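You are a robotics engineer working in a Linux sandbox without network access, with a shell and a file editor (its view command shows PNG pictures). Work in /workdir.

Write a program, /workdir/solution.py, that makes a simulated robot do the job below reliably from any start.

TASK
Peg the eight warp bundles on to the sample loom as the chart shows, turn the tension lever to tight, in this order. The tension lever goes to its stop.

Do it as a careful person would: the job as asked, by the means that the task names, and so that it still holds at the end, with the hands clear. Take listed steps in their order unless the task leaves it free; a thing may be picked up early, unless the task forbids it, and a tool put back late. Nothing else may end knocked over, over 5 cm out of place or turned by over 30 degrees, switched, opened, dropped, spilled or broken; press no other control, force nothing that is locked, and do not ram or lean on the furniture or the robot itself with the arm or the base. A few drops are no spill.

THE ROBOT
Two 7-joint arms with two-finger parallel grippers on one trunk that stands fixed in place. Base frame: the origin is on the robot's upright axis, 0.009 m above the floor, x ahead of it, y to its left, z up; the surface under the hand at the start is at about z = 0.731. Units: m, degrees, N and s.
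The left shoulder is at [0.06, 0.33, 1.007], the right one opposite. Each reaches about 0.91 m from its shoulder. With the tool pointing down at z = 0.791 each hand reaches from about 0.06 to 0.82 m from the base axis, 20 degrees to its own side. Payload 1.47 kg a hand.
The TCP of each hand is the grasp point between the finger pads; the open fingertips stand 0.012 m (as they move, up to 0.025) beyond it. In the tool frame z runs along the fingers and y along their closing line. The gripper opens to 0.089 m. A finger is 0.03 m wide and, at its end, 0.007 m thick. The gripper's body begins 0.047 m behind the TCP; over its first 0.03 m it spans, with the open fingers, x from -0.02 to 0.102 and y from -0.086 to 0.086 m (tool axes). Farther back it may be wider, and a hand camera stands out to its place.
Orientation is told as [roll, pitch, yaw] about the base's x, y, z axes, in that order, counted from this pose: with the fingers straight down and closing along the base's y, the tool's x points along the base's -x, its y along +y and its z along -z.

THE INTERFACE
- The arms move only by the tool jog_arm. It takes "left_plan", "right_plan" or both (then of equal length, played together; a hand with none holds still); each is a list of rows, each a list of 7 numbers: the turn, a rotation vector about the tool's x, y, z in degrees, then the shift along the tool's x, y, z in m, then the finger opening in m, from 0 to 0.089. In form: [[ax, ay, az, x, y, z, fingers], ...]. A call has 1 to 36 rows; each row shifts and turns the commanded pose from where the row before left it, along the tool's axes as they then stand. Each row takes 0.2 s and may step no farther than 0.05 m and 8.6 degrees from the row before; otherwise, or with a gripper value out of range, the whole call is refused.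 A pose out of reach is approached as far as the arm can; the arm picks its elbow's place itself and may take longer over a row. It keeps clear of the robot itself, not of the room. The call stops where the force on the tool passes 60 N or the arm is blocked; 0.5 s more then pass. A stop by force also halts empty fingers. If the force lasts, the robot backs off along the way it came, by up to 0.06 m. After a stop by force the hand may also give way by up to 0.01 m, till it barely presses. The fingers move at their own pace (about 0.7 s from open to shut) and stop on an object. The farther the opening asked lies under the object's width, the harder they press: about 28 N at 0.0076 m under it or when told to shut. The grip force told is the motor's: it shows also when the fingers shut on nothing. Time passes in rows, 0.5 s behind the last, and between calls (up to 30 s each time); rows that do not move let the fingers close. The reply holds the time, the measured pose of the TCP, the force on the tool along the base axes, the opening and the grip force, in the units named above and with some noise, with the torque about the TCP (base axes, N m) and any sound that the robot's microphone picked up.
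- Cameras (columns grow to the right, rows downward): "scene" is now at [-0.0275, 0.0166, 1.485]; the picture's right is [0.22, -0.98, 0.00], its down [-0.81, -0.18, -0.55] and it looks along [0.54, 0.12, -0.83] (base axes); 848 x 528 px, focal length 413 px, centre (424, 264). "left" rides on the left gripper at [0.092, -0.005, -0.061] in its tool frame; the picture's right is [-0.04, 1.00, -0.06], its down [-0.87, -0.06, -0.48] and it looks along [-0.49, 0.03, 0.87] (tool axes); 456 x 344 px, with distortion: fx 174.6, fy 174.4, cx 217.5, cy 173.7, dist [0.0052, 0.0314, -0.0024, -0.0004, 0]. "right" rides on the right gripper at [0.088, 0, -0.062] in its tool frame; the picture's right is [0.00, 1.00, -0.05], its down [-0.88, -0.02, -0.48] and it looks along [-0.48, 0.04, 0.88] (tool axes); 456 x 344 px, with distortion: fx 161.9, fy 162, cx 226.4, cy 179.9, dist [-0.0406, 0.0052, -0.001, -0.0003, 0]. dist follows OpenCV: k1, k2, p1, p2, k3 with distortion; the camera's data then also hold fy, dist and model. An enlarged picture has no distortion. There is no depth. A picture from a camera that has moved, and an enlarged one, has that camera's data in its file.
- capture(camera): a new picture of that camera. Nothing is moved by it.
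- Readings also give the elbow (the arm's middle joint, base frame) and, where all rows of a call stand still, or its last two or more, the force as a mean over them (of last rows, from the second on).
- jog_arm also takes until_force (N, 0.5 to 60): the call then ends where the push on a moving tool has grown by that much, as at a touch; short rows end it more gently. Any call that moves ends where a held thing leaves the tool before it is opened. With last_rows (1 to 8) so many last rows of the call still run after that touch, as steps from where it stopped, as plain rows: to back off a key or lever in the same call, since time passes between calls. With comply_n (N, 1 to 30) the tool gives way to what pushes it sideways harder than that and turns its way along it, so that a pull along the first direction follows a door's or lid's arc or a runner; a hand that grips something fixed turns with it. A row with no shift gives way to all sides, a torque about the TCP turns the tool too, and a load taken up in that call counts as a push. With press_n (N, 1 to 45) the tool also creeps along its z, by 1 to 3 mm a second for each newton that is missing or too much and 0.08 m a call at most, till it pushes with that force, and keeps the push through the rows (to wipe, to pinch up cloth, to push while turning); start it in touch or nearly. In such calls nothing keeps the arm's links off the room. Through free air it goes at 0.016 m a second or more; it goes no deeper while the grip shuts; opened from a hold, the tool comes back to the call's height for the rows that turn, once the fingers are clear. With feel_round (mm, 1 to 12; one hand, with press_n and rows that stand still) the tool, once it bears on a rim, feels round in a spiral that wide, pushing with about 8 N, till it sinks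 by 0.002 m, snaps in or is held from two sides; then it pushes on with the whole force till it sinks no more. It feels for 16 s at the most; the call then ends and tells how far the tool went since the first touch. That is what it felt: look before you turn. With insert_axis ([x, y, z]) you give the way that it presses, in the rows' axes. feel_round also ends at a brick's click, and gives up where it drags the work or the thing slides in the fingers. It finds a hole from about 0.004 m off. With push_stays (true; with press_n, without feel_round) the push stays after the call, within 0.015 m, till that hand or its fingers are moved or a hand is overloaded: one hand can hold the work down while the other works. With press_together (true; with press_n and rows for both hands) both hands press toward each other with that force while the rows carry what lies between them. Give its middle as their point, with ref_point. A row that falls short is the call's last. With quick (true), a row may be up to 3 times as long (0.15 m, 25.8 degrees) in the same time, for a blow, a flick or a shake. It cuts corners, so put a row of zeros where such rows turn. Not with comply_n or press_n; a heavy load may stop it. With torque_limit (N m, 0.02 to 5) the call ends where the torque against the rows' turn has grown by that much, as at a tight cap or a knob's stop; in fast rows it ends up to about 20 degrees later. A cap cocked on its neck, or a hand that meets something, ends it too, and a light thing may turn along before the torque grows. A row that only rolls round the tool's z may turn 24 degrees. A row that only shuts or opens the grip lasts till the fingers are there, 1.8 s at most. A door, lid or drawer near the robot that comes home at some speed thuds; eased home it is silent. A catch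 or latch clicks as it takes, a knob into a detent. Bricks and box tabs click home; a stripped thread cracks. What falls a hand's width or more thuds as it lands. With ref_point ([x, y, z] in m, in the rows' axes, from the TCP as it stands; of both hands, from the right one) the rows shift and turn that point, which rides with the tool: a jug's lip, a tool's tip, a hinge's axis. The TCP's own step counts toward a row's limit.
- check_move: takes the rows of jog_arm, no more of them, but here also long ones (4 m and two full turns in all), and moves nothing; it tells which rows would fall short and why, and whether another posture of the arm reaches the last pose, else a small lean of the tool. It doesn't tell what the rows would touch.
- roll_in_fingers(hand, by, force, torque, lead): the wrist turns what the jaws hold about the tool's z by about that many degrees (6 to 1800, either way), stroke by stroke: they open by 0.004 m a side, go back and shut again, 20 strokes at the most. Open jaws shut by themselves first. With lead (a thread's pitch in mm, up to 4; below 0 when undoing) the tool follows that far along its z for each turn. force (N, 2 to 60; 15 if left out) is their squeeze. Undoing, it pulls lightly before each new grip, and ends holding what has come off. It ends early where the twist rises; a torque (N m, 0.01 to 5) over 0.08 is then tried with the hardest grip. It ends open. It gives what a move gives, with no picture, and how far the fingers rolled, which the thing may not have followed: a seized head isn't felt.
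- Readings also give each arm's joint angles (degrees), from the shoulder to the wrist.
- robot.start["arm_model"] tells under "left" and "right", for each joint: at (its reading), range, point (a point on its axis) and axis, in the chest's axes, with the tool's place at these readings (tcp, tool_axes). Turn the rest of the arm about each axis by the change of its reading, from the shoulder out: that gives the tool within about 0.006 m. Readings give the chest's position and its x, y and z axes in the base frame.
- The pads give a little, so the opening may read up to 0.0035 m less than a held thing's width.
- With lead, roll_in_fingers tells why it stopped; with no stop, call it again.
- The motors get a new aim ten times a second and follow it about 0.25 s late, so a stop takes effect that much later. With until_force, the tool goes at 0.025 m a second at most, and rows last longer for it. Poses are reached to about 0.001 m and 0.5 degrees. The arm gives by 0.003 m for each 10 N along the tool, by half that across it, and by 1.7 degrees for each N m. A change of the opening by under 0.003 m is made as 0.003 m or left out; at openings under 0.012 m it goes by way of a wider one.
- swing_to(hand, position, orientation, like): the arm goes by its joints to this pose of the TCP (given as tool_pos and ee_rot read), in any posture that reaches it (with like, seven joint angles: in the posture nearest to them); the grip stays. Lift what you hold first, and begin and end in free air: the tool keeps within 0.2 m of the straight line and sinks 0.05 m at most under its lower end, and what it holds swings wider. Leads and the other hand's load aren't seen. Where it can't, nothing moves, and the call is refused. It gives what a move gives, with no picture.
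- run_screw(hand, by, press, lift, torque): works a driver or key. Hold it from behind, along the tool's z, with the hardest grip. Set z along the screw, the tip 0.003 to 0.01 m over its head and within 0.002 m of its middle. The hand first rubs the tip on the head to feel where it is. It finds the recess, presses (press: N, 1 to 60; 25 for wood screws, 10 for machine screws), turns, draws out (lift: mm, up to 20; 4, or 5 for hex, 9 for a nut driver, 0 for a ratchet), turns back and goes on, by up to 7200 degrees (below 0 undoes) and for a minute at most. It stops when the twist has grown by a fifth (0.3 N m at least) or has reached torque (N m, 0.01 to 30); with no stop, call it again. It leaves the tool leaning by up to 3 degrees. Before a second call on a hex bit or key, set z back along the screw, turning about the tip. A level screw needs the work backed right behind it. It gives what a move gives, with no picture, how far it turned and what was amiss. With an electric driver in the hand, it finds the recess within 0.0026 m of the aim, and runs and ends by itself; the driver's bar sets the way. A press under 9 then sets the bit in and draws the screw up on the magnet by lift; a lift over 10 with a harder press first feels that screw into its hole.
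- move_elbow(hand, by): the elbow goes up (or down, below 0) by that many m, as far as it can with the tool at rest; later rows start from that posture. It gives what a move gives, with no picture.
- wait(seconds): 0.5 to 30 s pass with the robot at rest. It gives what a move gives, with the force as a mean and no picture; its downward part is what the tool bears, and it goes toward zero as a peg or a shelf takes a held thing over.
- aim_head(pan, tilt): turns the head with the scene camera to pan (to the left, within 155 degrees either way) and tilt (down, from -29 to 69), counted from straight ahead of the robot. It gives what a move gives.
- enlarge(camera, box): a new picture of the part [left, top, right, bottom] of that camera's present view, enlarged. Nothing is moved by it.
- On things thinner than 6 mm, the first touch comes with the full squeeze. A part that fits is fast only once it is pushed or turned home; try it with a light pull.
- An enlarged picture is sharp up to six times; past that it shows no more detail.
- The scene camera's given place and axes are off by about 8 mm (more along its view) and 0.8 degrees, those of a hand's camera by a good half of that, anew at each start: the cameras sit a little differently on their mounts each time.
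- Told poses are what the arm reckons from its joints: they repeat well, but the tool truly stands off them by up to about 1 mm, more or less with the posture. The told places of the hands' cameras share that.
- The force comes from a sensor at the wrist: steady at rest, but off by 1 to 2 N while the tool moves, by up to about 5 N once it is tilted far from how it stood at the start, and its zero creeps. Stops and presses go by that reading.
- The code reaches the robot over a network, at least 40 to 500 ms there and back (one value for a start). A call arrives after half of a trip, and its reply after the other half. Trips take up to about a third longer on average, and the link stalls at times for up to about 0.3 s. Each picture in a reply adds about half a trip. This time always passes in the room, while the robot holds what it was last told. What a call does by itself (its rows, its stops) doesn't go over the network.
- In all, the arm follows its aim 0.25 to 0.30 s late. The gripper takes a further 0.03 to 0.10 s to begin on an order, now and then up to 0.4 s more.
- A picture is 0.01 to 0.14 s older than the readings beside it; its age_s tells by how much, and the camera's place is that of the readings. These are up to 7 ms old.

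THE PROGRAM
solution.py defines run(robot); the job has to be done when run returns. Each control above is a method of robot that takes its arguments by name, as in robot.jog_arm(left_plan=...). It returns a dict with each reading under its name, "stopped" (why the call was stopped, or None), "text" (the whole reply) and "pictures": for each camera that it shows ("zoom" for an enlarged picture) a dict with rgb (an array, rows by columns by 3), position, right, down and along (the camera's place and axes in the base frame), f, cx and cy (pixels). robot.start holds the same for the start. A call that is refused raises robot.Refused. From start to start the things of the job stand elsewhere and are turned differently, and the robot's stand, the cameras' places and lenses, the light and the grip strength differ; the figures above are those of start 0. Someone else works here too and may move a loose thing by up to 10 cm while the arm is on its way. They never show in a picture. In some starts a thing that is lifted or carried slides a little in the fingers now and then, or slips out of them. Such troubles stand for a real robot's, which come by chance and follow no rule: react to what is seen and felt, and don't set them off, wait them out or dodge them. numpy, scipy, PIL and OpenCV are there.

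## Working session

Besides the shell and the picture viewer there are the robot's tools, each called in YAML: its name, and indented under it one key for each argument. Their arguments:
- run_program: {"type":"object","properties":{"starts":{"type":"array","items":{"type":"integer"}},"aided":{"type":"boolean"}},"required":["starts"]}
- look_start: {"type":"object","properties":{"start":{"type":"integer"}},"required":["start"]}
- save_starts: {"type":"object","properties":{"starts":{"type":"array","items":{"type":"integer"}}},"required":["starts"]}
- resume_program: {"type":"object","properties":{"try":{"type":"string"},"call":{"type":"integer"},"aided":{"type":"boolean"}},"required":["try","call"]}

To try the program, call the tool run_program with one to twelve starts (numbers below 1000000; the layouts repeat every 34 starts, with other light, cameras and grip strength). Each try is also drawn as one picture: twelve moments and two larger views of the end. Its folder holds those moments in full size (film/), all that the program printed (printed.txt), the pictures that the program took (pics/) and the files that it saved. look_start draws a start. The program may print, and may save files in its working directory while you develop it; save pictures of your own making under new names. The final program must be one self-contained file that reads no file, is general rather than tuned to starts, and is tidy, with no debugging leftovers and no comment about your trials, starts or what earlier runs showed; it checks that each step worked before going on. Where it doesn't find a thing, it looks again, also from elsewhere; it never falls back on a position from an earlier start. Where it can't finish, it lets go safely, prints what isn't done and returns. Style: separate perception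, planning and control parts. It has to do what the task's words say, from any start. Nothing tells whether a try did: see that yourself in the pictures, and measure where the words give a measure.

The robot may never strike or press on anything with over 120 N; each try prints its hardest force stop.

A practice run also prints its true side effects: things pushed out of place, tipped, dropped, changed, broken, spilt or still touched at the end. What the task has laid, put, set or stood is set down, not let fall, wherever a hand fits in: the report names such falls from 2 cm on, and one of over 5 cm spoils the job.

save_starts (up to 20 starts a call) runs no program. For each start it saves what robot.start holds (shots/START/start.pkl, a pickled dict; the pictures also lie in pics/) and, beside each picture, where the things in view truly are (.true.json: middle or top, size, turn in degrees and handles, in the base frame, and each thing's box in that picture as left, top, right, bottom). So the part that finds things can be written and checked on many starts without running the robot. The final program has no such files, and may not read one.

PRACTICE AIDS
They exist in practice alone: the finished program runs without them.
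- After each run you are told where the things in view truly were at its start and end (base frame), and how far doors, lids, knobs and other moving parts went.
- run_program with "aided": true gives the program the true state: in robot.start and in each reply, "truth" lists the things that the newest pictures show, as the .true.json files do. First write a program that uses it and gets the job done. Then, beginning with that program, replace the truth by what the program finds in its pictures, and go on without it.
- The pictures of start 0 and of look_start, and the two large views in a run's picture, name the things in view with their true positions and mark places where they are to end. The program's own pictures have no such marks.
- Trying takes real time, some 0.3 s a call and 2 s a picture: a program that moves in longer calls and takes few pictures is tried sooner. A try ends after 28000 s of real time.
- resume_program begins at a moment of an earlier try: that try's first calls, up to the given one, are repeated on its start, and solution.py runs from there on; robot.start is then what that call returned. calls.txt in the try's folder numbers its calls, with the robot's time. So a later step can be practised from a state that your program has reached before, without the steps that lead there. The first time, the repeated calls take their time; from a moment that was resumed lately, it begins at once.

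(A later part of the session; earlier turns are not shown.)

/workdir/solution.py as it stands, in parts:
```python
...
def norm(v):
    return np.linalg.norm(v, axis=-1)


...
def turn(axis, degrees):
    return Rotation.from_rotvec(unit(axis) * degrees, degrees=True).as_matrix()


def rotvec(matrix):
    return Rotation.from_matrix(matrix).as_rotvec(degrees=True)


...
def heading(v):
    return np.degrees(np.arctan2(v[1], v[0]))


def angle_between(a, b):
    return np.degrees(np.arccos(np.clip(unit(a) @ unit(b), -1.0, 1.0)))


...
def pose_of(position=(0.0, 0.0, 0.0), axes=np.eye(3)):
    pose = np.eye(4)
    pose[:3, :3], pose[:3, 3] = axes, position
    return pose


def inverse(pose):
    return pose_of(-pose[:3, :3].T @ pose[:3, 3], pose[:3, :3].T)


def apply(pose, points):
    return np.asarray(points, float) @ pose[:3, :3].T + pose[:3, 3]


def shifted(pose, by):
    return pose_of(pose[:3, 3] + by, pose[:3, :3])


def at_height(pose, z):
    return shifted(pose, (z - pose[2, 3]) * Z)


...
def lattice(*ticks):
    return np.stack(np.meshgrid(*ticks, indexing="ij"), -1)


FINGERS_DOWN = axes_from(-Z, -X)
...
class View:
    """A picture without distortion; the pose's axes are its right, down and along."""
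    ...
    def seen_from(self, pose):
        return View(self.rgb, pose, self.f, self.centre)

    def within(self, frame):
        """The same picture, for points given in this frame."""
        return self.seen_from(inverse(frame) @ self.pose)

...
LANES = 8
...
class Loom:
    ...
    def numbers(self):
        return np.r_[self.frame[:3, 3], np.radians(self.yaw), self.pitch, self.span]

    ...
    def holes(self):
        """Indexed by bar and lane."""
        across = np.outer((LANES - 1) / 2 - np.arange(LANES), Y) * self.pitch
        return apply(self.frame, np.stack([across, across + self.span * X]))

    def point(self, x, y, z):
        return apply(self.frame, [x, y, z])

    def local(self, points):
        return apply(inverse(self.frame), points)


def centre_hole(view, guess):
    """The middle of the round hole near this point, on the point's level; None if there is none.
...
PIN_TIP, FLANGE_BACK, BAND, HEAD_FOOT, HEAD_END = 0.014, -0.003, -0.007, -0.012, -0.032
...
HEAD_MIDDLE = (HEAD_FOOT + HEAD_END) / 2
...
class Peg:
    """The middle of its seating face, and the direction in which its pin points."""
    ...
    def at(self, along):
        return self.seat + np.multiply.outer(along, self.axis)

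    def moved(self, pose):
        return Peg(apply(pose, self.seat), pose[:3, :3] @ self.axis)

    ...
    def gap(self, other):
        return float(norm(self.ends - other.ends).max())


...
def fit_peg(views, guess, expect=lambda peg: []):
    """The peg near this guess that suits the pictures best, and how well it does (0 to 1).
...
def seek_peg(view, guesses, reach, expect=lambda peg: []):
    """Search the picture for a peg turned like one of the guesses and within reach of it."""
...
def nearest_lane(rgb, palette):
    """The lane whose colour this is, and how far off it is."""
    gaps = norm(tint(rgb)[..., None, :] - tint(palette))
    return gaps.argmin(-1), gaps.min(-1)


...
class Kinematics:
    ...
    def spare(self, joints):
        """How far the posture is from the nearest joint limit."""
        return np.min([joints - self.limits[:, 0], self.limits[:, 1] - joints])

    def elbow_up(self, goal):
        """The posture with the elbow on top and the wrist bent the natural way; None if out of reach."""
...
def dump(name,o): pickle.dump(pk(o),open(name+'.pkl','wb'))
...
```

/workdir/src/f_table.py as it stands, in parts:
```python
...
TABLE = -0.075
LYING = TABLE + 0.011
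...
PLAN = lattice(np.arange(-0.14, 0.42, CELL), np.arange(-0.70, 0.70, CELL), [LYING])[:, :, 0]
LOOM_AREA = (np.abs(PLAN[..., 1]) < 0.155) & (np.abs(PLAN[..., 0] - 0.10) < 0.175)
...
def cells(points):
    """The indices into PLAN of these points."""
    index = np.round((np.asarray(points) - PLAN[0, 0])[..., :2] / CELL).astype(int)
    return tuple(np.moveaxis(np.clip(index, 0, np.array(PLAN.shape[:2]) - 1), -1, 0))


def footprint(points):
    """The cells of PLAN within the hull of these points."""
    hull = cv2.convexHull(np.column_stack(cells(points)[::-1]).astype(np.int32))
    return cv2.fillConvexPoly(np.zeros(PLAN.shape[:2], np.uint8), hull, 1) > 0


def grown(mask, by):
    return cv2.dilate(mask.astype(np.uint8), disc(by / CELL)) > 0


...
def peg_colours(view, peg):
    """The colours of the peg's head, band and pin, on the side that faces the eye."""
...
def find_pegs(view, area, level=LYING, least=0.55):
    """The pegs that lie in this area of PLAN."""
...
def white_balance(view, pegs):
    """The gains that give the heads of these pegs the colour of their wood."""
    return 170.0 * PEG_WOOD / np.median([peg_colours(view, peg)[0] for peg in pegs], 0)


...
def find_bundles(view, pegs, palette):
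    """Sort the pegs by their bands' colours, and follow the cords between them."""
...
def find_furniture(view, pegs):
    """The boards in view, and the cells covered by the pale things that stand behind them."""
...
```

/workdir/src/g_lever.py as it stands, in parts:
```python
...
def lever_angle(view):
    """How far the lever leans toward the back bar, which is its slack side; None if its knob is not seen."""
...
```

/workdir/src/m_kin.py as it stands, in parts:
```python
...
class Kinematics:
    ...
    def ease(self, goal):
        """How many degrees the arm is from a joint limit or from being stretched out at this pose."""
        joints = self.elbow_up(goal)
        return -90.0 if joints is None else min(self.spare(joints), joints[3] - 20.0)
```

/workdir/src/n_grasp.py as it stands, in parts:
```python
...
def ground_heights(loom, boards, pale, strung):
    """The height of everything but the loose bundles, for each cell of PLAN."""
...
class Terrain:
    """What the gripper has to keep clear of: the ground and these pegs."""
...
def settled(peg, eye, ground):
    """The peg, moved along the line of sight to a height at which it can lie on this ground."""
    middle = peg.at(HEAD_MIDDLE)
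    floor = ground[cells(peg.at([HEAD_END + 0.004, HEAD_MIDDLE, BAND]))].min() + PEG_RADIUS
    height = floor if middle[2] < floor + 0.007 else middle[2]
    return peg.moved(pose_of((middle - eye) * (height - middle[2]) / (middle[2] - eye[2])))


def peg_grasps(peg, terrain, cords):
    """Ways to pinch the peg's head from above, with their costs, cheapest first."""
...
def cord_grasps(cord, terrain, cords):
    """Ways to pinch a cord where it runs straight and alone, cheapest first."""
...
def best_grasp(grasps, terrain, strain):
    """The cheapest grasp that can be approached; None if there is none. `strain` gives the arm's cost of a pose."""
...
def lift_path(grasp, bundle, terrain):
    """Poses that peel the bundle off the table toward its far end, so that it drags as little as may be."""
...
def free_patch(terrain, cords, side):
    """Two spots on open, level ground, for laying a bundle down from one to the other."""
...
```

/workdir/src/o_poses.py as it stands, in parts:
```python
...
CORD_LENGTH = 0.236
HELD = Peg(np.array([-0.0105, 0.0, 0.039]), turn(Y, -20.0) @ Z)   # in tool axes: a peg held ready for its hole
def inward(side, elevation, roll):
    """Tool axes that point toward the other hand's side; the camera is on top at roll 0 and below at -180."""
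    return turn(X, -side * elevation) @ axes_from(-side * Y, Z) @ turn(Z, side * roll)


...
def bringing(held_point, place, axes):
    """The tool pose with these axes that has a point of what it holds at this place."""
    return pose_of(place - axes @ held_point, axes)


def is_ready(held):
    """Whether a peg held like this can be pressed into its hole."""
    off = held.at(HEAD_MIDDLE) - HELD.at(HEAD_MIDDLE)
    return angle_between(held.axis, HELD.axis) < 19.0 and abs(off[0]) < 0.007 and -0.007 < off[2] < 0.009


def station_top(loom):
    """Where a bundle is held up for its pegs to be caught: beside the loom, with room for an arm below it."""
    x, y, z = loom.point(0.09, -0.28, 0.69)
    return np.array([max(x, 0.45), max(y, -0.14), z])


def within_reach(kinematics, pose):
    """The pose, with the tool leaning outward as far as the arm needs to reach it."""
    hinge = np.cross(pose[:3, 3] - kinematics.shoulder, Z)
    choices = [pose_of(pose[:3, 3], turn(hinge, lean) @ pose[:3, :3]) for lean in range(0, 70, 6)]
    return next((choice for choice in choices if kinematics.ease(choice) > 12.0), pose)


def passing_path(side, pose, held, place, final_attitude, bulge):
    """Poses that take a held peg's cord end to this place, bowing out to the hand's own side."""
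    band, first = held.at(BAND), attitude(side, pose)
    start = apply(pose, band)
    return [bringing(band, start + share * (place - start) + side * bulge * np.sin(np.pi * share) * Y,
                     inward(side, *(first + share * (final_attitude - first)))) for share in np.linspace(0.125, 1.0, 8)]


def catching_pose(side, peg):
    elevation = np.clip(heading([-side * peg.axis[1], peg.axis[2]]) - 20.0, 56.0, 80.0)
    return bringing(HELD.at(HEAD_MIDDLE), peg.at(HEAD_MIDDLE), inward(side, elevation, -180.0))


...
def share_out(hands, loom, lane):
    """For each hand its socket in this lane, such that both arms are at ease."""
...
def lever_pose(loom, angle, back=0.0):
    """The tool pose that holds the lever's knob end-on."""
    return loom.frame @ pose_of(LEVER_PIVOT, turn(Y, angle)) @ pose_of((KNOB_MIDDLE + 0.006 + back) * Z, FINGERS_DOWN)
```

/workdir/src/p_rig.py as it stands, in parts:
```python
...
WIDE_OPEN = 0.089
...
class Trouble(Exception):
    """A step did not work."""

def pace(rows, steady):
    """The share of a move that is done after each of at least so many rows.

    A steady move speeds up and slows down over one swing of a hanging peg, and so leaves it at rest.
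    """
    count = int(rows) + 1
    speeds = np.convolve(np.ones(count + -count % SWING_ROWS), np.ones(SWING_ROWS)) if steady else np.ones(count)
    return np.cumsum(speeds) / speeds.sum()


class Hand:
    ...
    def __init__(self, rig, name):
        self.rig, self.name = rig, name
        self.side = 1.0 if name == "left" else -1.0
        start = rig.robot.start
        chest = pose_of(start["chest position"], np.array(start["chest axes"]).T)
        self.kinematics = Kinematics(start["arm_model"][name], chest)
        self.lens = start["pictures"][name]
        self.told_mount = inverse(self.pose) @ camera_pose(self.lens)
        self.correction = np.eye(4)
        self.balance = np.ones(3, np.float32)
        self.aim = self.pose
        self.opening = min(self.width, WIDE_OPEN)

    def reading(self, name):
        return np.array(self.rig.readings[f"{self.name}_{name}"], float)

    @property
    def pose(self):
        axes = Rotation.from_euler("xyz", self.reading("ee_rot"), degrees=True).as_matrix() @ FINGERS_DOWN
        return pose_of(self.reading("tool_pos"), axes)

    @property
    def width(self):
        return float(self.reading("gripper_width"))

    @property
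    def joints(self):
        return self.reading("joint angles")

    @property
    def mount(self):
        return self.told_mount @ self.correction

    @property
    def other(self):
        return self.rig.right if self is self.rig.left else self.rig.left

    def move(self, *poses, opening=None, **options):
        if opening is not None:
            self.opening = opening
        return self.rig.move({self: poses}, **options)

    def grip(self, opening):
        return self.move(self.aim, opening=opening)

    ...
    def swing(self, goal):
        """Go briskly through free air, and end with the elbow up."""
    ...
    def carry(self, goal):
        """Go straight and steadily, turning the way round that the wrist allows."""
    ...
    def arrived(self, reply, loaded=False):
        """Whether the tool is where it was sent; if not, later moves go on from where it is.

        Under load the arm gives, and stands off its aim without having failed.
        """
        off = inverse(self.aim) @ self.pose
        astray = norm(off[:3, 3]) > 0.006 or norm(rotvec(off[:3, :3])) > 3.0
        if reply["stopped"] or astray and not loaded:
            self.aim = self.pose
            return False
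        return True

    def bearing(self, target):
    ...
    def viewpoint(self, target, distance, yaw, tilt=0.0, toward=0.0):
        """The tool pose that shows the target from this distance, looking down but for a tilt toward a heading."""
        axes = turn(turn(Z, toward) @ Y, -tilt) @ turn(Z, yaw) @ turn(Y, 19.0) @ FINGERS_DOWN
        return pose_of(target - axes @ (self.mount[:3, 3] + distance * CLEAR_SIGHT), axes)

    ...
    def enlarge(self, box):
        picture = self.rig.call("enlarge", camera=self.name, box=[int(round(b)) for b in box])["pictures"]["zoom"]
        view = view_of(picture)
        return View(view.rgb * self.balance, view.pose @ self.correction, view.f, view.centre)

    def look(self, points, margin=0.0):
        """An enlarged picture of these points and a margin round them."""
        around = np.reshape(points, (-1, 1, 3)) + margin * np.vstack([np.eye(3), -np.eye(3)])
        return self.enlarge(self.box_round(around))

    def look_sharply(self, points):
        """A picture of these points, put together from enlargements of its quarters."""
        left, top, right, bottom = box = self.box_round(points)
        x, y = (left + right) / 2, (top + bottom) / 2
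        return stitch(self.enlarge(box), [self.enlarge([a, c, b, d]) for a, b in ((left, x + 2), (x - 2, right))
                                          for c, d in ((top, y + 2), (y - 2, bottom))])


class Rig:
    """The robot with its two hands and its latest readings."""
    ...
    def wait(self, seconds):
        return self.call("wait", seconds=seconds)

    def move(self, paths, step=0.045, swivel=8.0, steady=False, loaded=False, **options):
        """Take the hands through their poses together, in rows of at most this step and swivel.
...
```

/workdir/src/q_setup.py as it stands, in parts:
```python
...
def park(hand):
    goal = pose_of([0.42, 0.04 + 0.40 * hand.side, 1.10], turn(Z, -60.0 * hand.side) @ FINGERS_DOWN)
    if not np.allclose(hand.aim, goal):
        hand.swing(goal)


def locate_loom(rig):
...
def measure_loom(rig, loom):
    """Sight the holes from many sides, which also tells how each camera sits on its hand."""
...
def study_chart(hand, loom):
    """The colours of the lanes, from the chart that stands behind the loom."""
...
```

```bash
cd /workdir && python3 - <<'E'
s=open('src/o_poses.py').read()
s=s.replace("np.array([max(x, 0.45), max(y, -0.14), z])","np.array([np.clip(x, 0.45, 0.52), max(y, -0.14), z])").replace("56.0, 80.0)","56.0, 77.0)")
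open('src/o_poses.py','w').write(s)
s=open('src/p_rig.py').read()
s=s.replace('''        self.opening = min(self.width, WIDE_OPEN)
''','''        self.opening = min(self.width, WIDE_OPEN)
        self.held = None
''')
s=s.replace('''        self.balance = np.ones(3, np.float32)
''','')
s=s.replace("return View(view.rgb * self.balance, view.pose @ self.correction, view.f, view.centre)","return view.seen_from(view.pose @ self.correction)")
s=s.replace('''    @property
    def joints(self):''','''    @property
    def force(self):
        return self.reading("force")

    @property
    def has_peg(self):
        return self.opening == 0.0 and 0.012 < self.width < 0.0178

    @property
    def joints(self):''')
s=s.replace('''        """Whether the tool is where it was sent; if not, later moves go on from where it is.

        Under load the arm gives, and stands off its aim without having failed.
        """
        off = inverse(self.aim) @ self.pose
        astray = norm(off[:3, 3]) > 0.006 or norm(rotvec(off[:3, :3])) > 3.0
        if reply["stopped"] or astray and not loaded:
            self.aim = self.pose
            return False
        return True
''','''        """Whether the tool is where it was sent. Later moves go on from where it is.

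        Under load the arm gives: it then stands off its aim without having failed, and keeps that aim.
        """
        if loaded and not reply["stopped"]:
            return True
        there, self.aim = self.is_at(self.aim), self.pose
        return there and not reply["stopped"]

    def is_at(self, goal):
        off = inverse(goal) @ self.pose
        return norm(off[:3, 3]) < 0.008 and norm(rotvec(off[:3, :3])) < 4.0
''')
s=s.replace('''def pace(rows''','''def insist(condition, complaint):
    if not condition:
        raise Trouble(complaint)


def pace(rows''')
open('src/p_rig.py','w').write(s)
s=open('src/q_setup.py').read()
s=s.replace('''    if not np.allclose(hand.aim, goal):
        hand.swing(goal)
''','''    if not hand.is_at(goal):
        hand.swing(goal)
''')
open('src/q_setup.py','w').write(s)
E
cat > src/r_fetch.py <<'E'
# ======================================================================================
# Control: fetching bundles from the table
# ======================================================================================

# In the loom's frame: x and y looked at, half the width seen, distance, tilt, heading of the tilt.
LOOKOUTS = ((0.12, -0.35, 0.27, 0.44, 0, 0), (0.12, 0.35, 0.27, 0.44, 0, 0), (0.12, 0.01, 0.22, 0.42, 0, 0),
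            (0.14, -0.01, 0.17, 0.33, 30, 0), (0.25, -0.22, 0.22, 0.40, 8, 0), (0.25, 0.22, 0.22, 0.42, 8, 0),
            (-0.02, -0.20, 0.20, 0.36, 15, 45), (-0.02, 0.20, 0.20, 0.36, 15, -45),
            (0.12, -0.55, 0.25, 0.42, 10, -90), (0.12, 0.55, 0.25, 0.42, 25, 90))
CARRY_HEIGHT = 0.36


class Table:
    """Finds the loose bundles, lifts the one that comes off most easily, and lays bundles down."""

    def __init__(self, rig, loom, palette, strung):
        self.rig, self.loom, self.palette, self.strung = rig, loom, palette, strung
        self.boards, self.pale = {}, np.zeros(PLAN.shape[:2], bool)
        self.sightings = {}
        self.failures = []

    def hand_for(self, y):
        return self.rig.left if y > 0.0 else self.rig.right

    def ground(self):
        return ground_heights(self.loom, self.boards.values(), self.pale, self.strung)

    def forget(self, lane=None):
        """Drop what was seen along with this lane's bundle, or everything."""
        self.sightings = {lookout: bundles for lookout, bundles in self.sightings.items()
                          if lane is not None and all(bundle.lane != lane for bundle in bundles)}

    def survey(self, lookout):
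        x, y, half, distance, tilt, toward = lookout
        hand, loom = self.hand_for(y), self.loom
        goal = hand.viewpoint(loom.point(x, y, LYING), distance, loom.yaw - 90.0 * hand.side, tilt, loom.yaw + toward)
        self.sightings[lookout] = []
        if hand.kinematics.ease(goal) < 0.0:
            return
        park(hand.other)
        hand.swing(goal)
        if hand.opening < 0.08:
            hand.grip(WIDE_OPEN)
        corners = lattice([x - half, x + half], [y - half, y + half], [LYING]).reshape(-1, 3)
        view = hand.look_sharply(apply(loom.frame, corners)).within(loom.frame)
        pegs = find_pegs(view, footprint(corners) & (~LOOM_AREA | (abs(y) < 0.1)))
        boards, pale = find_furniture(view, pegs)
        for frame, size in boards:
            self.boards.setdefault(frame[1, 3] > 0.0, (frame, size))
        self.pale |= pale
        bundles, ground = find_bundles(view, pegs, self.palette), self.ground()
        for bundle in bundles:
            bundle.pegs = [settled(peg, view.eye, ground) for peg in bundle.pegs]
        self.sightings[lookout] = [bundle for bundle in bundles if bundle.lane not in self.strung]

    def strain(self, hand, pose):
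        joints = hand.kinematics.elbow_up(self.loom.frame @ pose)
        if joints is None or min(hand.kinematics.spare(joints), joints[3] - 10.0) < 12.0:
            return np.inf
        return abs(joints[6] - 60.0) / 500.0

    def surroundings(self, bundles, but=None):
        """The terrain with all their pegs but one, and the points of all their cords."""
        pegs = [peg for bundle in bundles for peg in bundle.pegs if peg is not but]
        return Terrain(self.ground(), pegs), np.vstack([np.empty((0, 3))] + [bundle.cord for bundle in bundles])

    def choices(self):
        """The ways to take a bundle: cost, hand, grasp, the bundle, and those seen with it."""
        for bundles in self.sightings.values():
            for bundle in bundles:
                in_loom = len(bundle.pegs) < 2 and grown(LOOM_AREA, 0.01)[cells(bundle.cord)].any() or any(
                    abs(peg.seat[1]) < 0.14 for peg in bundle.pegs)
                for peg in [*bundle.pegs, None]:
                    terrain, cords = self.surroundings(bundles, but=peg)
                    hand = self.hand_for((peg or bundle.pegs[0]).seat[1])
                    grasps = peg_grasps(peg, terrain, cords) if peg else cord_grasps(bundle.cord, terrain, cords)
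                    for grasp in grasps:
                        grasp.cost += 2.5 * sum(norm(grasp.pose[:3, 3] - place) < 0.025 for place in self.failures)
                    grasp = best_grasp(sorted(grasps, key=lambda g: g.cost), terrain, lambda pose: self.strain(hand, pose))
                    if grasp:
                        yield grasp.cost + 4.0 * len(bundle.under) - 5.0 * in_loom + hand.side, hand, grasp, bundle, bundles

    def choose(self):
        """Look from as many places as it takes to see every bundle that is left, and choose one."""
        for lookout in LOOKOUTS:
            seen = {bundle.lane for bundles in self.sightings.values() for bundle in bundles}
            if lookout not in self.sightings and len(seen | self.strung) < LANES:
                self.survey(lookout)
        choices = list(self.choices())
        for lookout in LOOKOUTS:
            if not choices and lookout not in self.sightings:
                self.survey(lookout)
                choices = list(self.choices())
        insist(choices, "no bundle is to be seen that can be taken")
        return min(choices, key=lambda choice: choice[0])[1:]

    def look_again(self, hand, grasp, bundles):
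        """The grasp, suited to where its peg is seen from close by."""
        view = hand.look(apply(self.loom.frame, grasp.peg.ends), 0.025).within(self.loom.frame)
        height = grasp.peg.at(HEAD_MIDDLE)[2]
        peg, share = seek_peg(view, [grasp.peg], 0.012, lambda p: [(p.at(HEAD_MIDDLE)[2] - height) / 0.002, p.axis[2] / 0.15])
        insist(share > 0.4 and peg.gap(grasp.peg) < 0.015, "the peg is no longer where it was seen")
        peg = settled(peg, view.eye, self.ground())
        terrain, cords = self.surroundings(bundles, but=grasp.peg)
        alike = [g for g in peg_grasps(peg, terrain, cords) if g.pose[:3, 0] @ grasp.pose[:3, 0] > 0.5]
        grasp = best_grasp(alike, terrain, lambda pose: self.strain(hand, pose))
        insist(grasp, "there is no room for the fingers")
        return grasp

    def pinch(self, hand, grasp, bundles):
        """Close the fingers on a peg or cord; returns the grasp as it was made."""
        frame = self.loom.frame
        ready = frame @ grasp.pose @ pose_of(-APPROACH * Z)
        above = within_reach(hand.kinematics, at_height(ready, frame[2, 3] + 0.18))
        park(hand.other)
        hand.opening = PICK_OPENING
        insist(hand.carry(above) and hand.move(ready, step=0.025), "the hand was stopped above the bundle")
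        if grasp.peg:
            grasp = self.look_again(hand, grasp, bundles)
        goal = frame @ grasp.pose
        hand.move(goal @ pose_of(-APPROACH * Z))
        hand.move(goal if grasp.peg else shifted(goal, -0.002 * Z), step=0.005, until_force=5.0)
        is_down = norm(hand.pose[:3, 3] - goal[:3, 3]) < 0.0045
        if is_down:
            hand.grip(0.0)
        insist(is_down and (hand.has_peg if grasp.peg else 0.0005 < hand.width < 0.009), "the fingers did not get hold")
        hand.held = grasp.peg and grasp.peg.moved(inverse(hand.pose) @ frame)
        return grasp

    def lift(self, hand, grasp, bundle, bundles):
        path = lift_path(grasp, bundle, self.surroundings(bundles, but=grasp.peg)[0])
        path = [within_reach(hand.kinematics, self.loom.frame @ pose) for pose in path]
        start = hand.pose
        if not hand.move(*path, step=0.005, until_force=7.0) and hand.width > 0.0005:
            hand.move(path[0], step=0.02)
            hand.move(start, step=0.005, until_force=5.0)
            hand.grip(PICK_OPENING)
            raise Trouble("the bundle is caught on something")
        high = within_reach(hand.kinematics, at_height(hand.aim, self.loom.frame[2, 3] + CARRY_HEIGHT))
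        insist(hand.width > 0.0005 and hand.move(high, step=0.025, steady=True), "the bundle slipped as it was lifted")

    def fetch(self):
        """Lift a bundle by one peg, and return the hand that has it.

        Where neither peg can be got at, the bundle is first moved to open ground by its cord.
        """
        for _ in range(6):
            hand, grasp, bundle, bundles = self.choose()
            self.failures.append(grasp.pose[:3, 3])
            grasp = self.pinch(hand, grasp, bundles)
            self.lift(hand, grasp, bundle, bundles)
            self.failures.pop()
            bundles.remove(bundle)
            if not grasp.peg:
                self.lay_down(hand)
            bundles.append(bundle)
            self.forget(bundle.lane)
            if grasp.peg:
                return hand
        raise Trouble("no peg could be got at")

    def lay_down(self, hand):
        """Lower the bundle that hangs from this hand on to open ground, and let go of it there."""
        first, last = free_patch(*self.surroundings(sum(self.sightings.values(), [])), hand.side)
        axes = turn(Z, -60.0 * hand.side) @ FINGERS_DOWN
        high, touch, low, down = (within_reach(hand.kinematics, self.loom.frame @ pose_of(spot + height * Z, axes))
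                                  for spot, height in ((first, CARRY_HEIGHT - TABLE), (first, 0.22), (last, 0.07), (last, FINGERTIP + 0.003)))
        hand.carry(high)
        hand.move(touch, low, step=0.015)
        hand.move(down, step=0.005, until_force=4.0)
        hand.grip(0.035)
        hand.held = None
        hand.move(low, touch, step=0.02)


E
cat > src/s_string.py <<'E'
# ======================================================================================
# Control: getting both pegs of a bundle the right way into the hands
# ======================================================================================

def between_pads(peg):
    return [peg.at(HEAD_MIDDLE)[1] / 0.001, peg.axis[1] / 0.03]


class Station:
    """The place in free air where a bundle is passed from hand to hand."""

    def __init__(self, rig, loom):
        self.rig, self.top = rig, station_top(loom)
        self.length = CORD_LENGTH

    def hold_up(self, hand):
        goal = bringing(hand.held.at(BAND), self.top, inward(hand.side, 0.0, -180.0))
        if hand.is_at(goal):
            return True
        withdraw(hand.other)
        park(hand.other)
        return hand.carry(goal)

    def find_hanging(self, hand):
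        """The peg at the cord's lower end, once it hangs still; None if it is not seen."""
        def seek(place, reach):
            guesses = [Peg(place, Z)] + [Peg(place, turn(Z, way) @ turn(X, 16.0) @ Z) for way in range(0, 360, 45)]
            peg, share = seek_peg(hand.look(place, reach + 0.025), guesses, reach)
            return peg if share > 0.55 and norm(peg.seat - place) < 2.0 * reach else None

        recent, misses = [], 0
        for _ in range(30):
            peg = seek(recent[-1].seat if recent else self.top - (self.length - 0.06 * (misses % 3)) * Z, 0.045)
            recent, misses = (recent[-2:] + [peg], misses) if peg else ([], misses + 1)
            if misses > 8 or not hand.other.has_peg:
                return None
            if peg is None or max(peg.gap(earlier) for earlier in recent) > 0.004:
                recent = recent[-1:]
                self.rig.wait(2.3)
            elif len(recent) == 3:
                break
        return peg

    def catch(self, hand):
        """Take the hanging peg by its head, from below."""
        hand.opening, hand.held = WIDE_OPEN, None
        watch = pose_of(self.top - (self.length - 0.01) * Z + 0.09 * hand.side * Y, inward(hand.side, 0.0, -180.0))
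        if not hand.carry(watch):
            return
        peg = self.find_hanging(hand)
        if not hand.other.has_peg:
            return
        insist(peg, "the hanging peg is not to be seen")
        from_side = hand.look(peg.ends, 0.02)
        if not hand.move(catching_pose(hand.side, peg) @ pose_of(-0.04 * Z), opening=0.06):
            return
        from_below = hand.look(peg.ends, 0.02)
        closer, share = fit_peg([from_side, from_below], peg)
        peg = closer if share > 0.5 else peg
        self.length = min(norm(self.top - peg.at(BAND)), CORD_LENGTH)
        if hand.move(catching_pose(hand.side, peg), step=0.015):
            hand.grip(0.0)
            hand.held = HELD
        if not hand.has_peg:
            hand.grip(0.06)
            hand.move(hand.aim @ pose_of(-0.05 * Z), watch)

    def pass_to(self, places, attitudes, bulge):
        return self.rig.move({hand: passing_path(hand.side, hand.aim, hand.held, places[hand], attitudes, bulge)
                              for hand in self.rig.hands}, step=0.03)

    def let_hang(self, hand):
        """Bring this hand under the other one, and leave its peg hanging there."""
        places = {hand.other: self.top, hand: self.top - (self.length - 0.025) * Z}
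        if self.pass_to(places, [0.0, -180.0], 0.3 * self.length) and hand.other.has_peg:
            hand.move(shifted(hand.aim, -0.02 * Z), step=0.005, until_force=3.0)
            if hand.other.has_peg:
                hand.grip(0.03)
                hand.move(hand.aim @ pose_of(-0.07 * Z), opening=0.06, step=0.015)
                self.length = CORD_LENGTH

    def inspect(self):
        """Let each camera measure the peg in the other hand. Returns the colour of the bands; None if it failed."""
        places = {hand: self.top - 0.245 * Z + 0.045 * hand.side * Y for hand in self.rig.hands}
        if not self.pass_to(places, [-10.0, 0.0], 0.04):
            return None
        colours = []
        for hand in self.rig.hands:
            view = hand.other.look(HELD.moved(hand.pose).ends, 0.015).within(hand.pose)
            guesses = [HELD.moved(pose_of(HELD.at(HEAD_MIDDLE), turn(Y, tilt)) @ pose_of(-HELD.at(HEAD_MIDDLE)))
                       for tilt in (0, -12, 12, -25, 25)]
            hand.held, share = seek_peg(view, guesses, 0.014, between_pads)
            if share < 0.45:
                hand.held = HELD
                self.let_hang(hand)
                return None
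            colours.append(peg_colours(view, hand.held)[1] * white_balance(view, [hand.held]))
        return np.mean(colours, 0)

    def take_both_pegs(self):
        """Go on until each hand has one peg ready for its hole. Returns the bundle's colour."""
        self.length = CORD_LENGTH
        for _ in range(16):
            holders = [hand for hand in self.rig.hands if hand.has_peg]
            unready = [hand for hand in holders if not is_ready(hand.held)]
            insist(holders, "the bundle slipped out of the fingers")
            if len(holders) == 1:
                if self.hold_up(holders[0]):
                    self.catch(holders[0].other)
            elif unready:
                self.let_hang(max(unready, key=lambda hand: hand.held.gap(HELD)))
            else:
                colour = self.inspect()
                if colour is not None and all(hand.has_peg and is_ready(hand.held) for hand in holders):
                    return colour
        raise Trouble("the pegs could not be taken the right way")


def withdraw(hand):
    """Open an empty hand and draw it back."""
    if hand.opening < 0.08:
        hand.grip(max(hand.opening, PICK_OPENING))
        hand.move(hand.aim @ pose_of(-0.08 * Z), step=0.02)
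        hand.grip(WIDE_OPEN)
    hand.held = None


# ======================================================================================
# Control: pegging a bundle on to the loom
# ======================================================================================

HARDEST_PUSH = 45.0


def clicked(rig):
    return any(line.startswith("heard") and ("snap" in line or "click" in line) for line in rig.readings["text"].splitlines())


def depth_in(hand, socket):
    return socket.hole[2] - apply(hand.pose, hand.held.at(PIN_TIP))[2]


def hover(sockets, height, spread=1.0):
    """For each hand the pose at this height over its hole, with the hands so far apart against the holes."""
    middle = np.mean([socket.hole for socket in sockets.values()], 0)
    return {hand: socket.pose(hand.side, hand.held, height * Z + (spread - 1.0) * (socket.hole - middle))
            for hand, socket in sockets.items()}


def move_over(rig, sockets, stages, **options):
    poses = [hover(sockets, *stage) for stage in stages]
    return rig.move({hand: [stage[hand] for stage in poses] for hand in sockets}, **options) and all(
        hand.has_peg for hand in sockets)


def bring_over(rig, sockets):
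    """Carry the bundle over its lane and lower its cord between the pins of the raddle."""
    turning = {hand: [pose_of(pose[:3, 3] + 0.04 * hand.side * Y, inward(hand.side, -30.0, 0.0))]
               for hand, pose in hover(sockets, 0.28, 0.6).items()}
    if not (rig.move(turning, step=0.035) and move_over(rig, sockets, [(0.15, 0.7), (0.11, 0.7)], step=0.03)
            and move_over(rig, sockets, [(0.09, 0.9), (0.06, 1.03), (0.035, 1.03)], step=0.005, until_force=7.0)):
        return False
    for hand, socket in sockets.items():
        view = hand.look([socket.hole, *hand.held.moved(hand.pose).ends], 0.012)
        hole = centre_hole(view, socket.hole)
        if hole is not None:
            socket.hole = hole
    return move_over(rig, sockets, [(0.005, 1.03), (0.003, 1.0)], step=0.01)


def enter(hand, socket):
    """Slide the pin into the mouth of its hole, feeling round for it if it meets the rim."""
    hand.move(socket.pose(hand.side, hand.held, -0.007 * Z), step=0.002, loaded=True)
    if depth_in(hand, socket) < 0.003:
        hand.move(socket.pose(hand.side, hand.held, 0.001 * Z))
        hand.move(hand.aim, hand.aim, press_n=9.0, feel_round=5.0, insert_axis=hand.held.axis.tolist())
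    return hand.has_peg and depth_in(hand, socket) > 0.003


def push_home(hand, free_force):
    """Push down in short steps till the peg clicks, then take the load off. Returns whether it clicked."""
    heard = False
    for _ in range(16):
        load = hand.force - free_force
        if heard or load[2] > HARDEST_PUSH:
            break
        yielding = np.clip(load * [1.0, 1.0, 0.0] / 12000.0, -0.0005, 0.0005)
        hand.move(shifted(hand.aim, yielding - 0.002 * Z), loaded=True)
        heard = clicked(hand.rig)
    hand.move(hand.pose, loaded=True)
    return heard or clicked(hand.rig)


def peg_on(rig, sockets):
    """Press both pegs home and let go of them. Returns False, with the pegs lifted clear, if they did not enter."""
    if bring_over(rig, sockets):
        free_forces = {hand: hand.force for hand in sockets}
        if all(enter(hand, socket) for hand, socket in sockets.items()):
            for hand, socket in sockets.items():
                socket.clicked = push_home(hand, free_forces[hand])
            for hand in sockets:
                hand.opening, hand.held = PICK_OPENING + 0.004, None
            rig.move({hand: [hand.aim] for hand in sockets})
            rig.move({hand: [shifted(hand.aim, 0.06 * Z)] for hand in sockets}, step=0.02)
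            return True
    middle = np.mean([hand.aim[:3, 3] for hand in sockets], 0)
    rig.move({hand: [shifted(hand.aim, 0.03 * Z), shifted(hand.aim, 0.1 * Z + 0.3 * (middle - hand.aim[:3, 3]))]
              for hand in sockets}, step=0.015)
    return False


E
cat > src/t_job.py <<'E'
# ======================================================================================
# Control: the tension lever
# ======================================================================================

def sight_lever(hand, loom):
    target = apply(loom.frame, LEVER_PIVOT + 0.045 * Z)
    for tilt, toward in ((40, 70), (35, 45), (45, 95)):
        hand.swing(hand.viewpoint(target, 0.26, loom.yaw + 90.0, tilt, loom.yaw + toward))
        angle = lever_angle(hand.look(target, 0.09).within(loom.frame))
        if angle is not None:
            return angle
    raise Trouble("the tension lever was not found")


def pull_lever(hand, loom, angle):
    """Take the knob and turn the lever toward tight till it goes no farther. Returns the angle of its stop."""
    def reached():
        x, _, z = loom.local(hand.pose[:3, 3]) - LEVER_PIVOT
        return heading([z, x])

    hand.opening = 0.045
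    insist(hand.carry(shifted(lever_pose(loom, angle, 0.08), 0.08 * Z)) and hand.move(lever_pose(loom, angle, 0.06), step=0.025)
           and hand.move(lever_pose(loom, angle), step=0.005, until_force=8.0), "the hand was stopped short of the lever")
    free_force = hand.force
    hand.grip(0.0)
    insist(0.017 < hand.width < 0.03, "the lever's knob is not in the fingers")
    angles, loads = [reached()], [0.0]
    for aim in np.arange(angle - 4.0, -80.0, -4.0):
        insist(hand.move(lever_pose(loom, aim), loaded=True), "the lever could not be turned")
        angles.append(reached())
        loads.append(abs((hand.force - free_force) @ hand.pose[:3, 0]))
        stands = len(angles) > 3 and angles[-3] - angles[-1] < 3.5 and loads[-1] - loads[-3] > 7.0
        if stands and angles[-1] < 0.0 or loads[-1] > HARDEST_PUSH + 5.0:
            break
    hand.move(lever_pose(loom, reached()), loaded=True)
    hand.grip(0.045)
    hand.move(hand.aim @ pose_of(-0.07 * Z), step=0.02)
    insist(stands and angles[-1] < 0.0, "the lever did not come to its stop")
    return angles[-1]


def tighten(rig, loom):
    hand = rig.right
    park(rig.left)
    stop = pull_lever(hand, loom, sight_lever(hand, loom))
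    hand.move(shifted(hand.aim, 0.1 * Z), opening=WIDE_OPEN)
    insist(sight_lever(hand, loom) < stop + 7.0, "the lever went back from its stop")


# ======================================================================================
# The job
# ======================================================================================

class Job:
    def __init__(self, rig):
        self.rig, self.strung = rig, set()
        self.loom = measure_loom(rig, locate_loom(rig))
        self.palette = study_chart(rig.left, self.loom)
        self.table = Table(rig, self.loom, self.palette, self.strung)
        self.station = Station(rig, self.loom)

    def string_one(self):
        self.table.fetch()
        for _ in range(4):
            lane = int(nearest_lane(self.station.take_both_pegs(), self.palette)[0])
            insist(lane not in self.strung, "the bundle's colour is that of a lane that is done")
            sockets = share_out(self.rig.hands, self.loom, lane)
            if peg_on(self.rig, sockets):
                self.strung.add(lane)
                self.rig.move({hand: [within_reach(hand.kinematics, shifted(hand.aim, 0.12 * Z + 0.12 * hand.side * Y))]
                               for hand in sockets})
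                return
        raise Trouble("the pegs did not go into their holes")

    def recover(self):
        """Lay down what is held, and get both hands up and empty."""
        hands = self.rig.hands
        if all(hand.has_peg and hand.held for hand in hands):
            self.station.let_hang(self.rig.left)
        for hand in sorted(hands, key=lambda hand: hand.has_peg):
            if hand.has_peg and hand.held:
                self.table.lay_down(hand)
            withdraw(hand)
            hand.move(within_reach(hand.kinematics, at_height(hand.aim, max(hand.aim[2, 3], self.loom.frame[2, 3] + 0.2))))
        self.table.forget()


def run(robot):
    rig = Rig(robot)
    job = Job(rig)
    for _ in range(20):
        try:
            if len(job.strung) == LANES:
                tighten(rig, job.loom)
                break
            job.string_one()
        except Trouble as trouble:
            print(f"Trying again: {trouble}.")
            job.recover()
    for hand in rig.hands:
        park(hand)
E
cat > dev/trace.py <<'E'


# ---- development tracing ----
import pickle, time, functools, traceback
np.set_printoptions(precision=4, suppress=True, linewidth=200)
RIG=[None]; OUT=[]
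def log(*a): print(f"[{getattr(RIG[0],'n',0)} t={RIG[0].readings['t']:.0f}]",*a,flush=True)
def pk(o):
    if isinstance(o,View): return dict(view=1,rgb=np.clip(o.rgb,0,255).astype(np.uint8),pose=o.pose,f=o.f,centre=o.centre)
    if isinstance(o,(list,tuple)): return [pk(x) for x in o]
    if isinstance(o,dict): return {k:pk(x) for k,x in o.items()}
    return o
def keep(tag,o): pickle.dump(pk(o),open(f"d_{RIG[0].n:04d}_{tag}.pkl",'wb'))
def hook(owner,name,after=None,before=None):
    g=globals(); f=g[name] if owner is None else getattr(owner,name)
    def w(*a,**k):
        if before: before(*a,**k)
        r=f(*a,**k)
        if after: after(r,*a,**k)
        return r
    g.__setitem__(name,w) if owner is None else setattr(owner,name,w)
import sys
def who(n=3):
    f=sys._getframe(n)
    while f.f_code.co_name in ('w','move','grip','carry','<lambda>','<genexpr>','move_over','swing'): f=f.f_back
    return f.f_code.co_name
def _call(r,rig,control,**k):
    RIG[0]=rig; rig.n=getattr(rig,'n',0)+1
    h=[l for l in r['text'].split('\n') if l.startswith('heard')]
    if r.get('stopped') or h: log('  !',who(),control,r.get('stopped'),h,[(x.width,x.force) for x in rig.hands])
hook(Rig,'call',_call)
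def _at(hand,reply,loaded=False):
    if not loaded and not reply['stopped'] and not hand.is_at(hand.aim): log('  ! astray',who(),hand.name,hand.pose[:3,3]-hand.aim[:3,3],rotvec(hand.aim[:3,:3].T@hand.pose[:3,:3]),hand.joints,reply['text'][:200].replace('\n','|'))
hook(Hand,'arrived',before=_at)
def _seek(r,view,guesses,*a):
    log('  seek',who(),round(r[1],2),r[0].seat,r[0].axis.round(2),'gap',round(r[0].gap(guesses[0])*1000,1)); keep('peg_'+who(),[view,r[0].seat,r[0].axis,r[1]])
hook(None,'seek_peg',_seek)
def _fb(r,view,pegs,pal): log('survey',{b.lane:(len(b.pegs),b.under or '') for b in r}); keep('survey',[view,[(p.seat,p.axis) for p in pegs],pal])
hook(None,'find_bundles',_fb)
hook(Table,'choose',lambda r,t:log('CHOOSE',r[0].name,'lane',r[2].lane,'peg' if r[1].peg else 'CORD',round(r[1].cost,2),r[1].pose[:3,3],r[1].pose[:3,2].round(2)))
hook(Table,'pinch',lambda r,t,h,*a:log('pinched',h.width,round(r.cost,2),h.held and h.held.at(HEAD_MIDDLE),h.force))
hook(Table,'lay_down',lambda r,t,h:log('laid down',t.loom.local(h.pose[:3,3])))
hook(Station,'catch',lambda r,s,h:log('catch',h.name,h.width,'length',round(s.length,3),h.joints.round()))
hook(Station,'let_hang',lambda r,s,h:log('let_hang',h.name,h.width))
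hook(Station,'inspect',lambda r,s:log('inspect',r,[h.held and (round(angle_between(h.held.axis,HELD.axis)),((h.held.at(HEAD_MIDDLE)-HELD.at(HEAD_MIDDLE))*1000).round(1)) for h in s.rig.hands]))
hook(None,'share_out',lambda r,hands,loom,lane:log('LANE',lane,[(h.name,loom.local(s.hole)[0].round(2),round(s.yaw-loom.yaw)) for h,s in r.items()]))
hook(None,'enter',lambda r,h,s:log('enter',h.name,r,round(depth_in(h,s)*1000,1),h.force))
PUSH=[]
hook(None,'clicked',lambda r,rig:PUSH.append([h.force.round().astype(int).tolist() for h in rig.hands]))
hook(None,'push_home',lambda r,h,*a:log('push',h.name,r,[p[h.side<0] for p in PUSH][-4:],len(PUSH)),lambda *a:PUSH.clear())
hook(None,'lever_angle',lambda r,v:(log('lever',r),keep('lever',v)))
hook(None,'pull_lever',lambda r,*a:log('stop at',r))
hook(None,'measure_loom',lambda r,rig,l:(log('loom',r.numbers()),keep('loom',[r.numbers(),[h.correction for h in rig.hands]])))
E
cat src/[a-z]_*.py dev/trace.py > solution.py; python3 -c "import solution"; grep -n "Bundle:" -B2 src/f_table.py | head
```

```text
11-
12-@dataclass
13:class Bundle:
```

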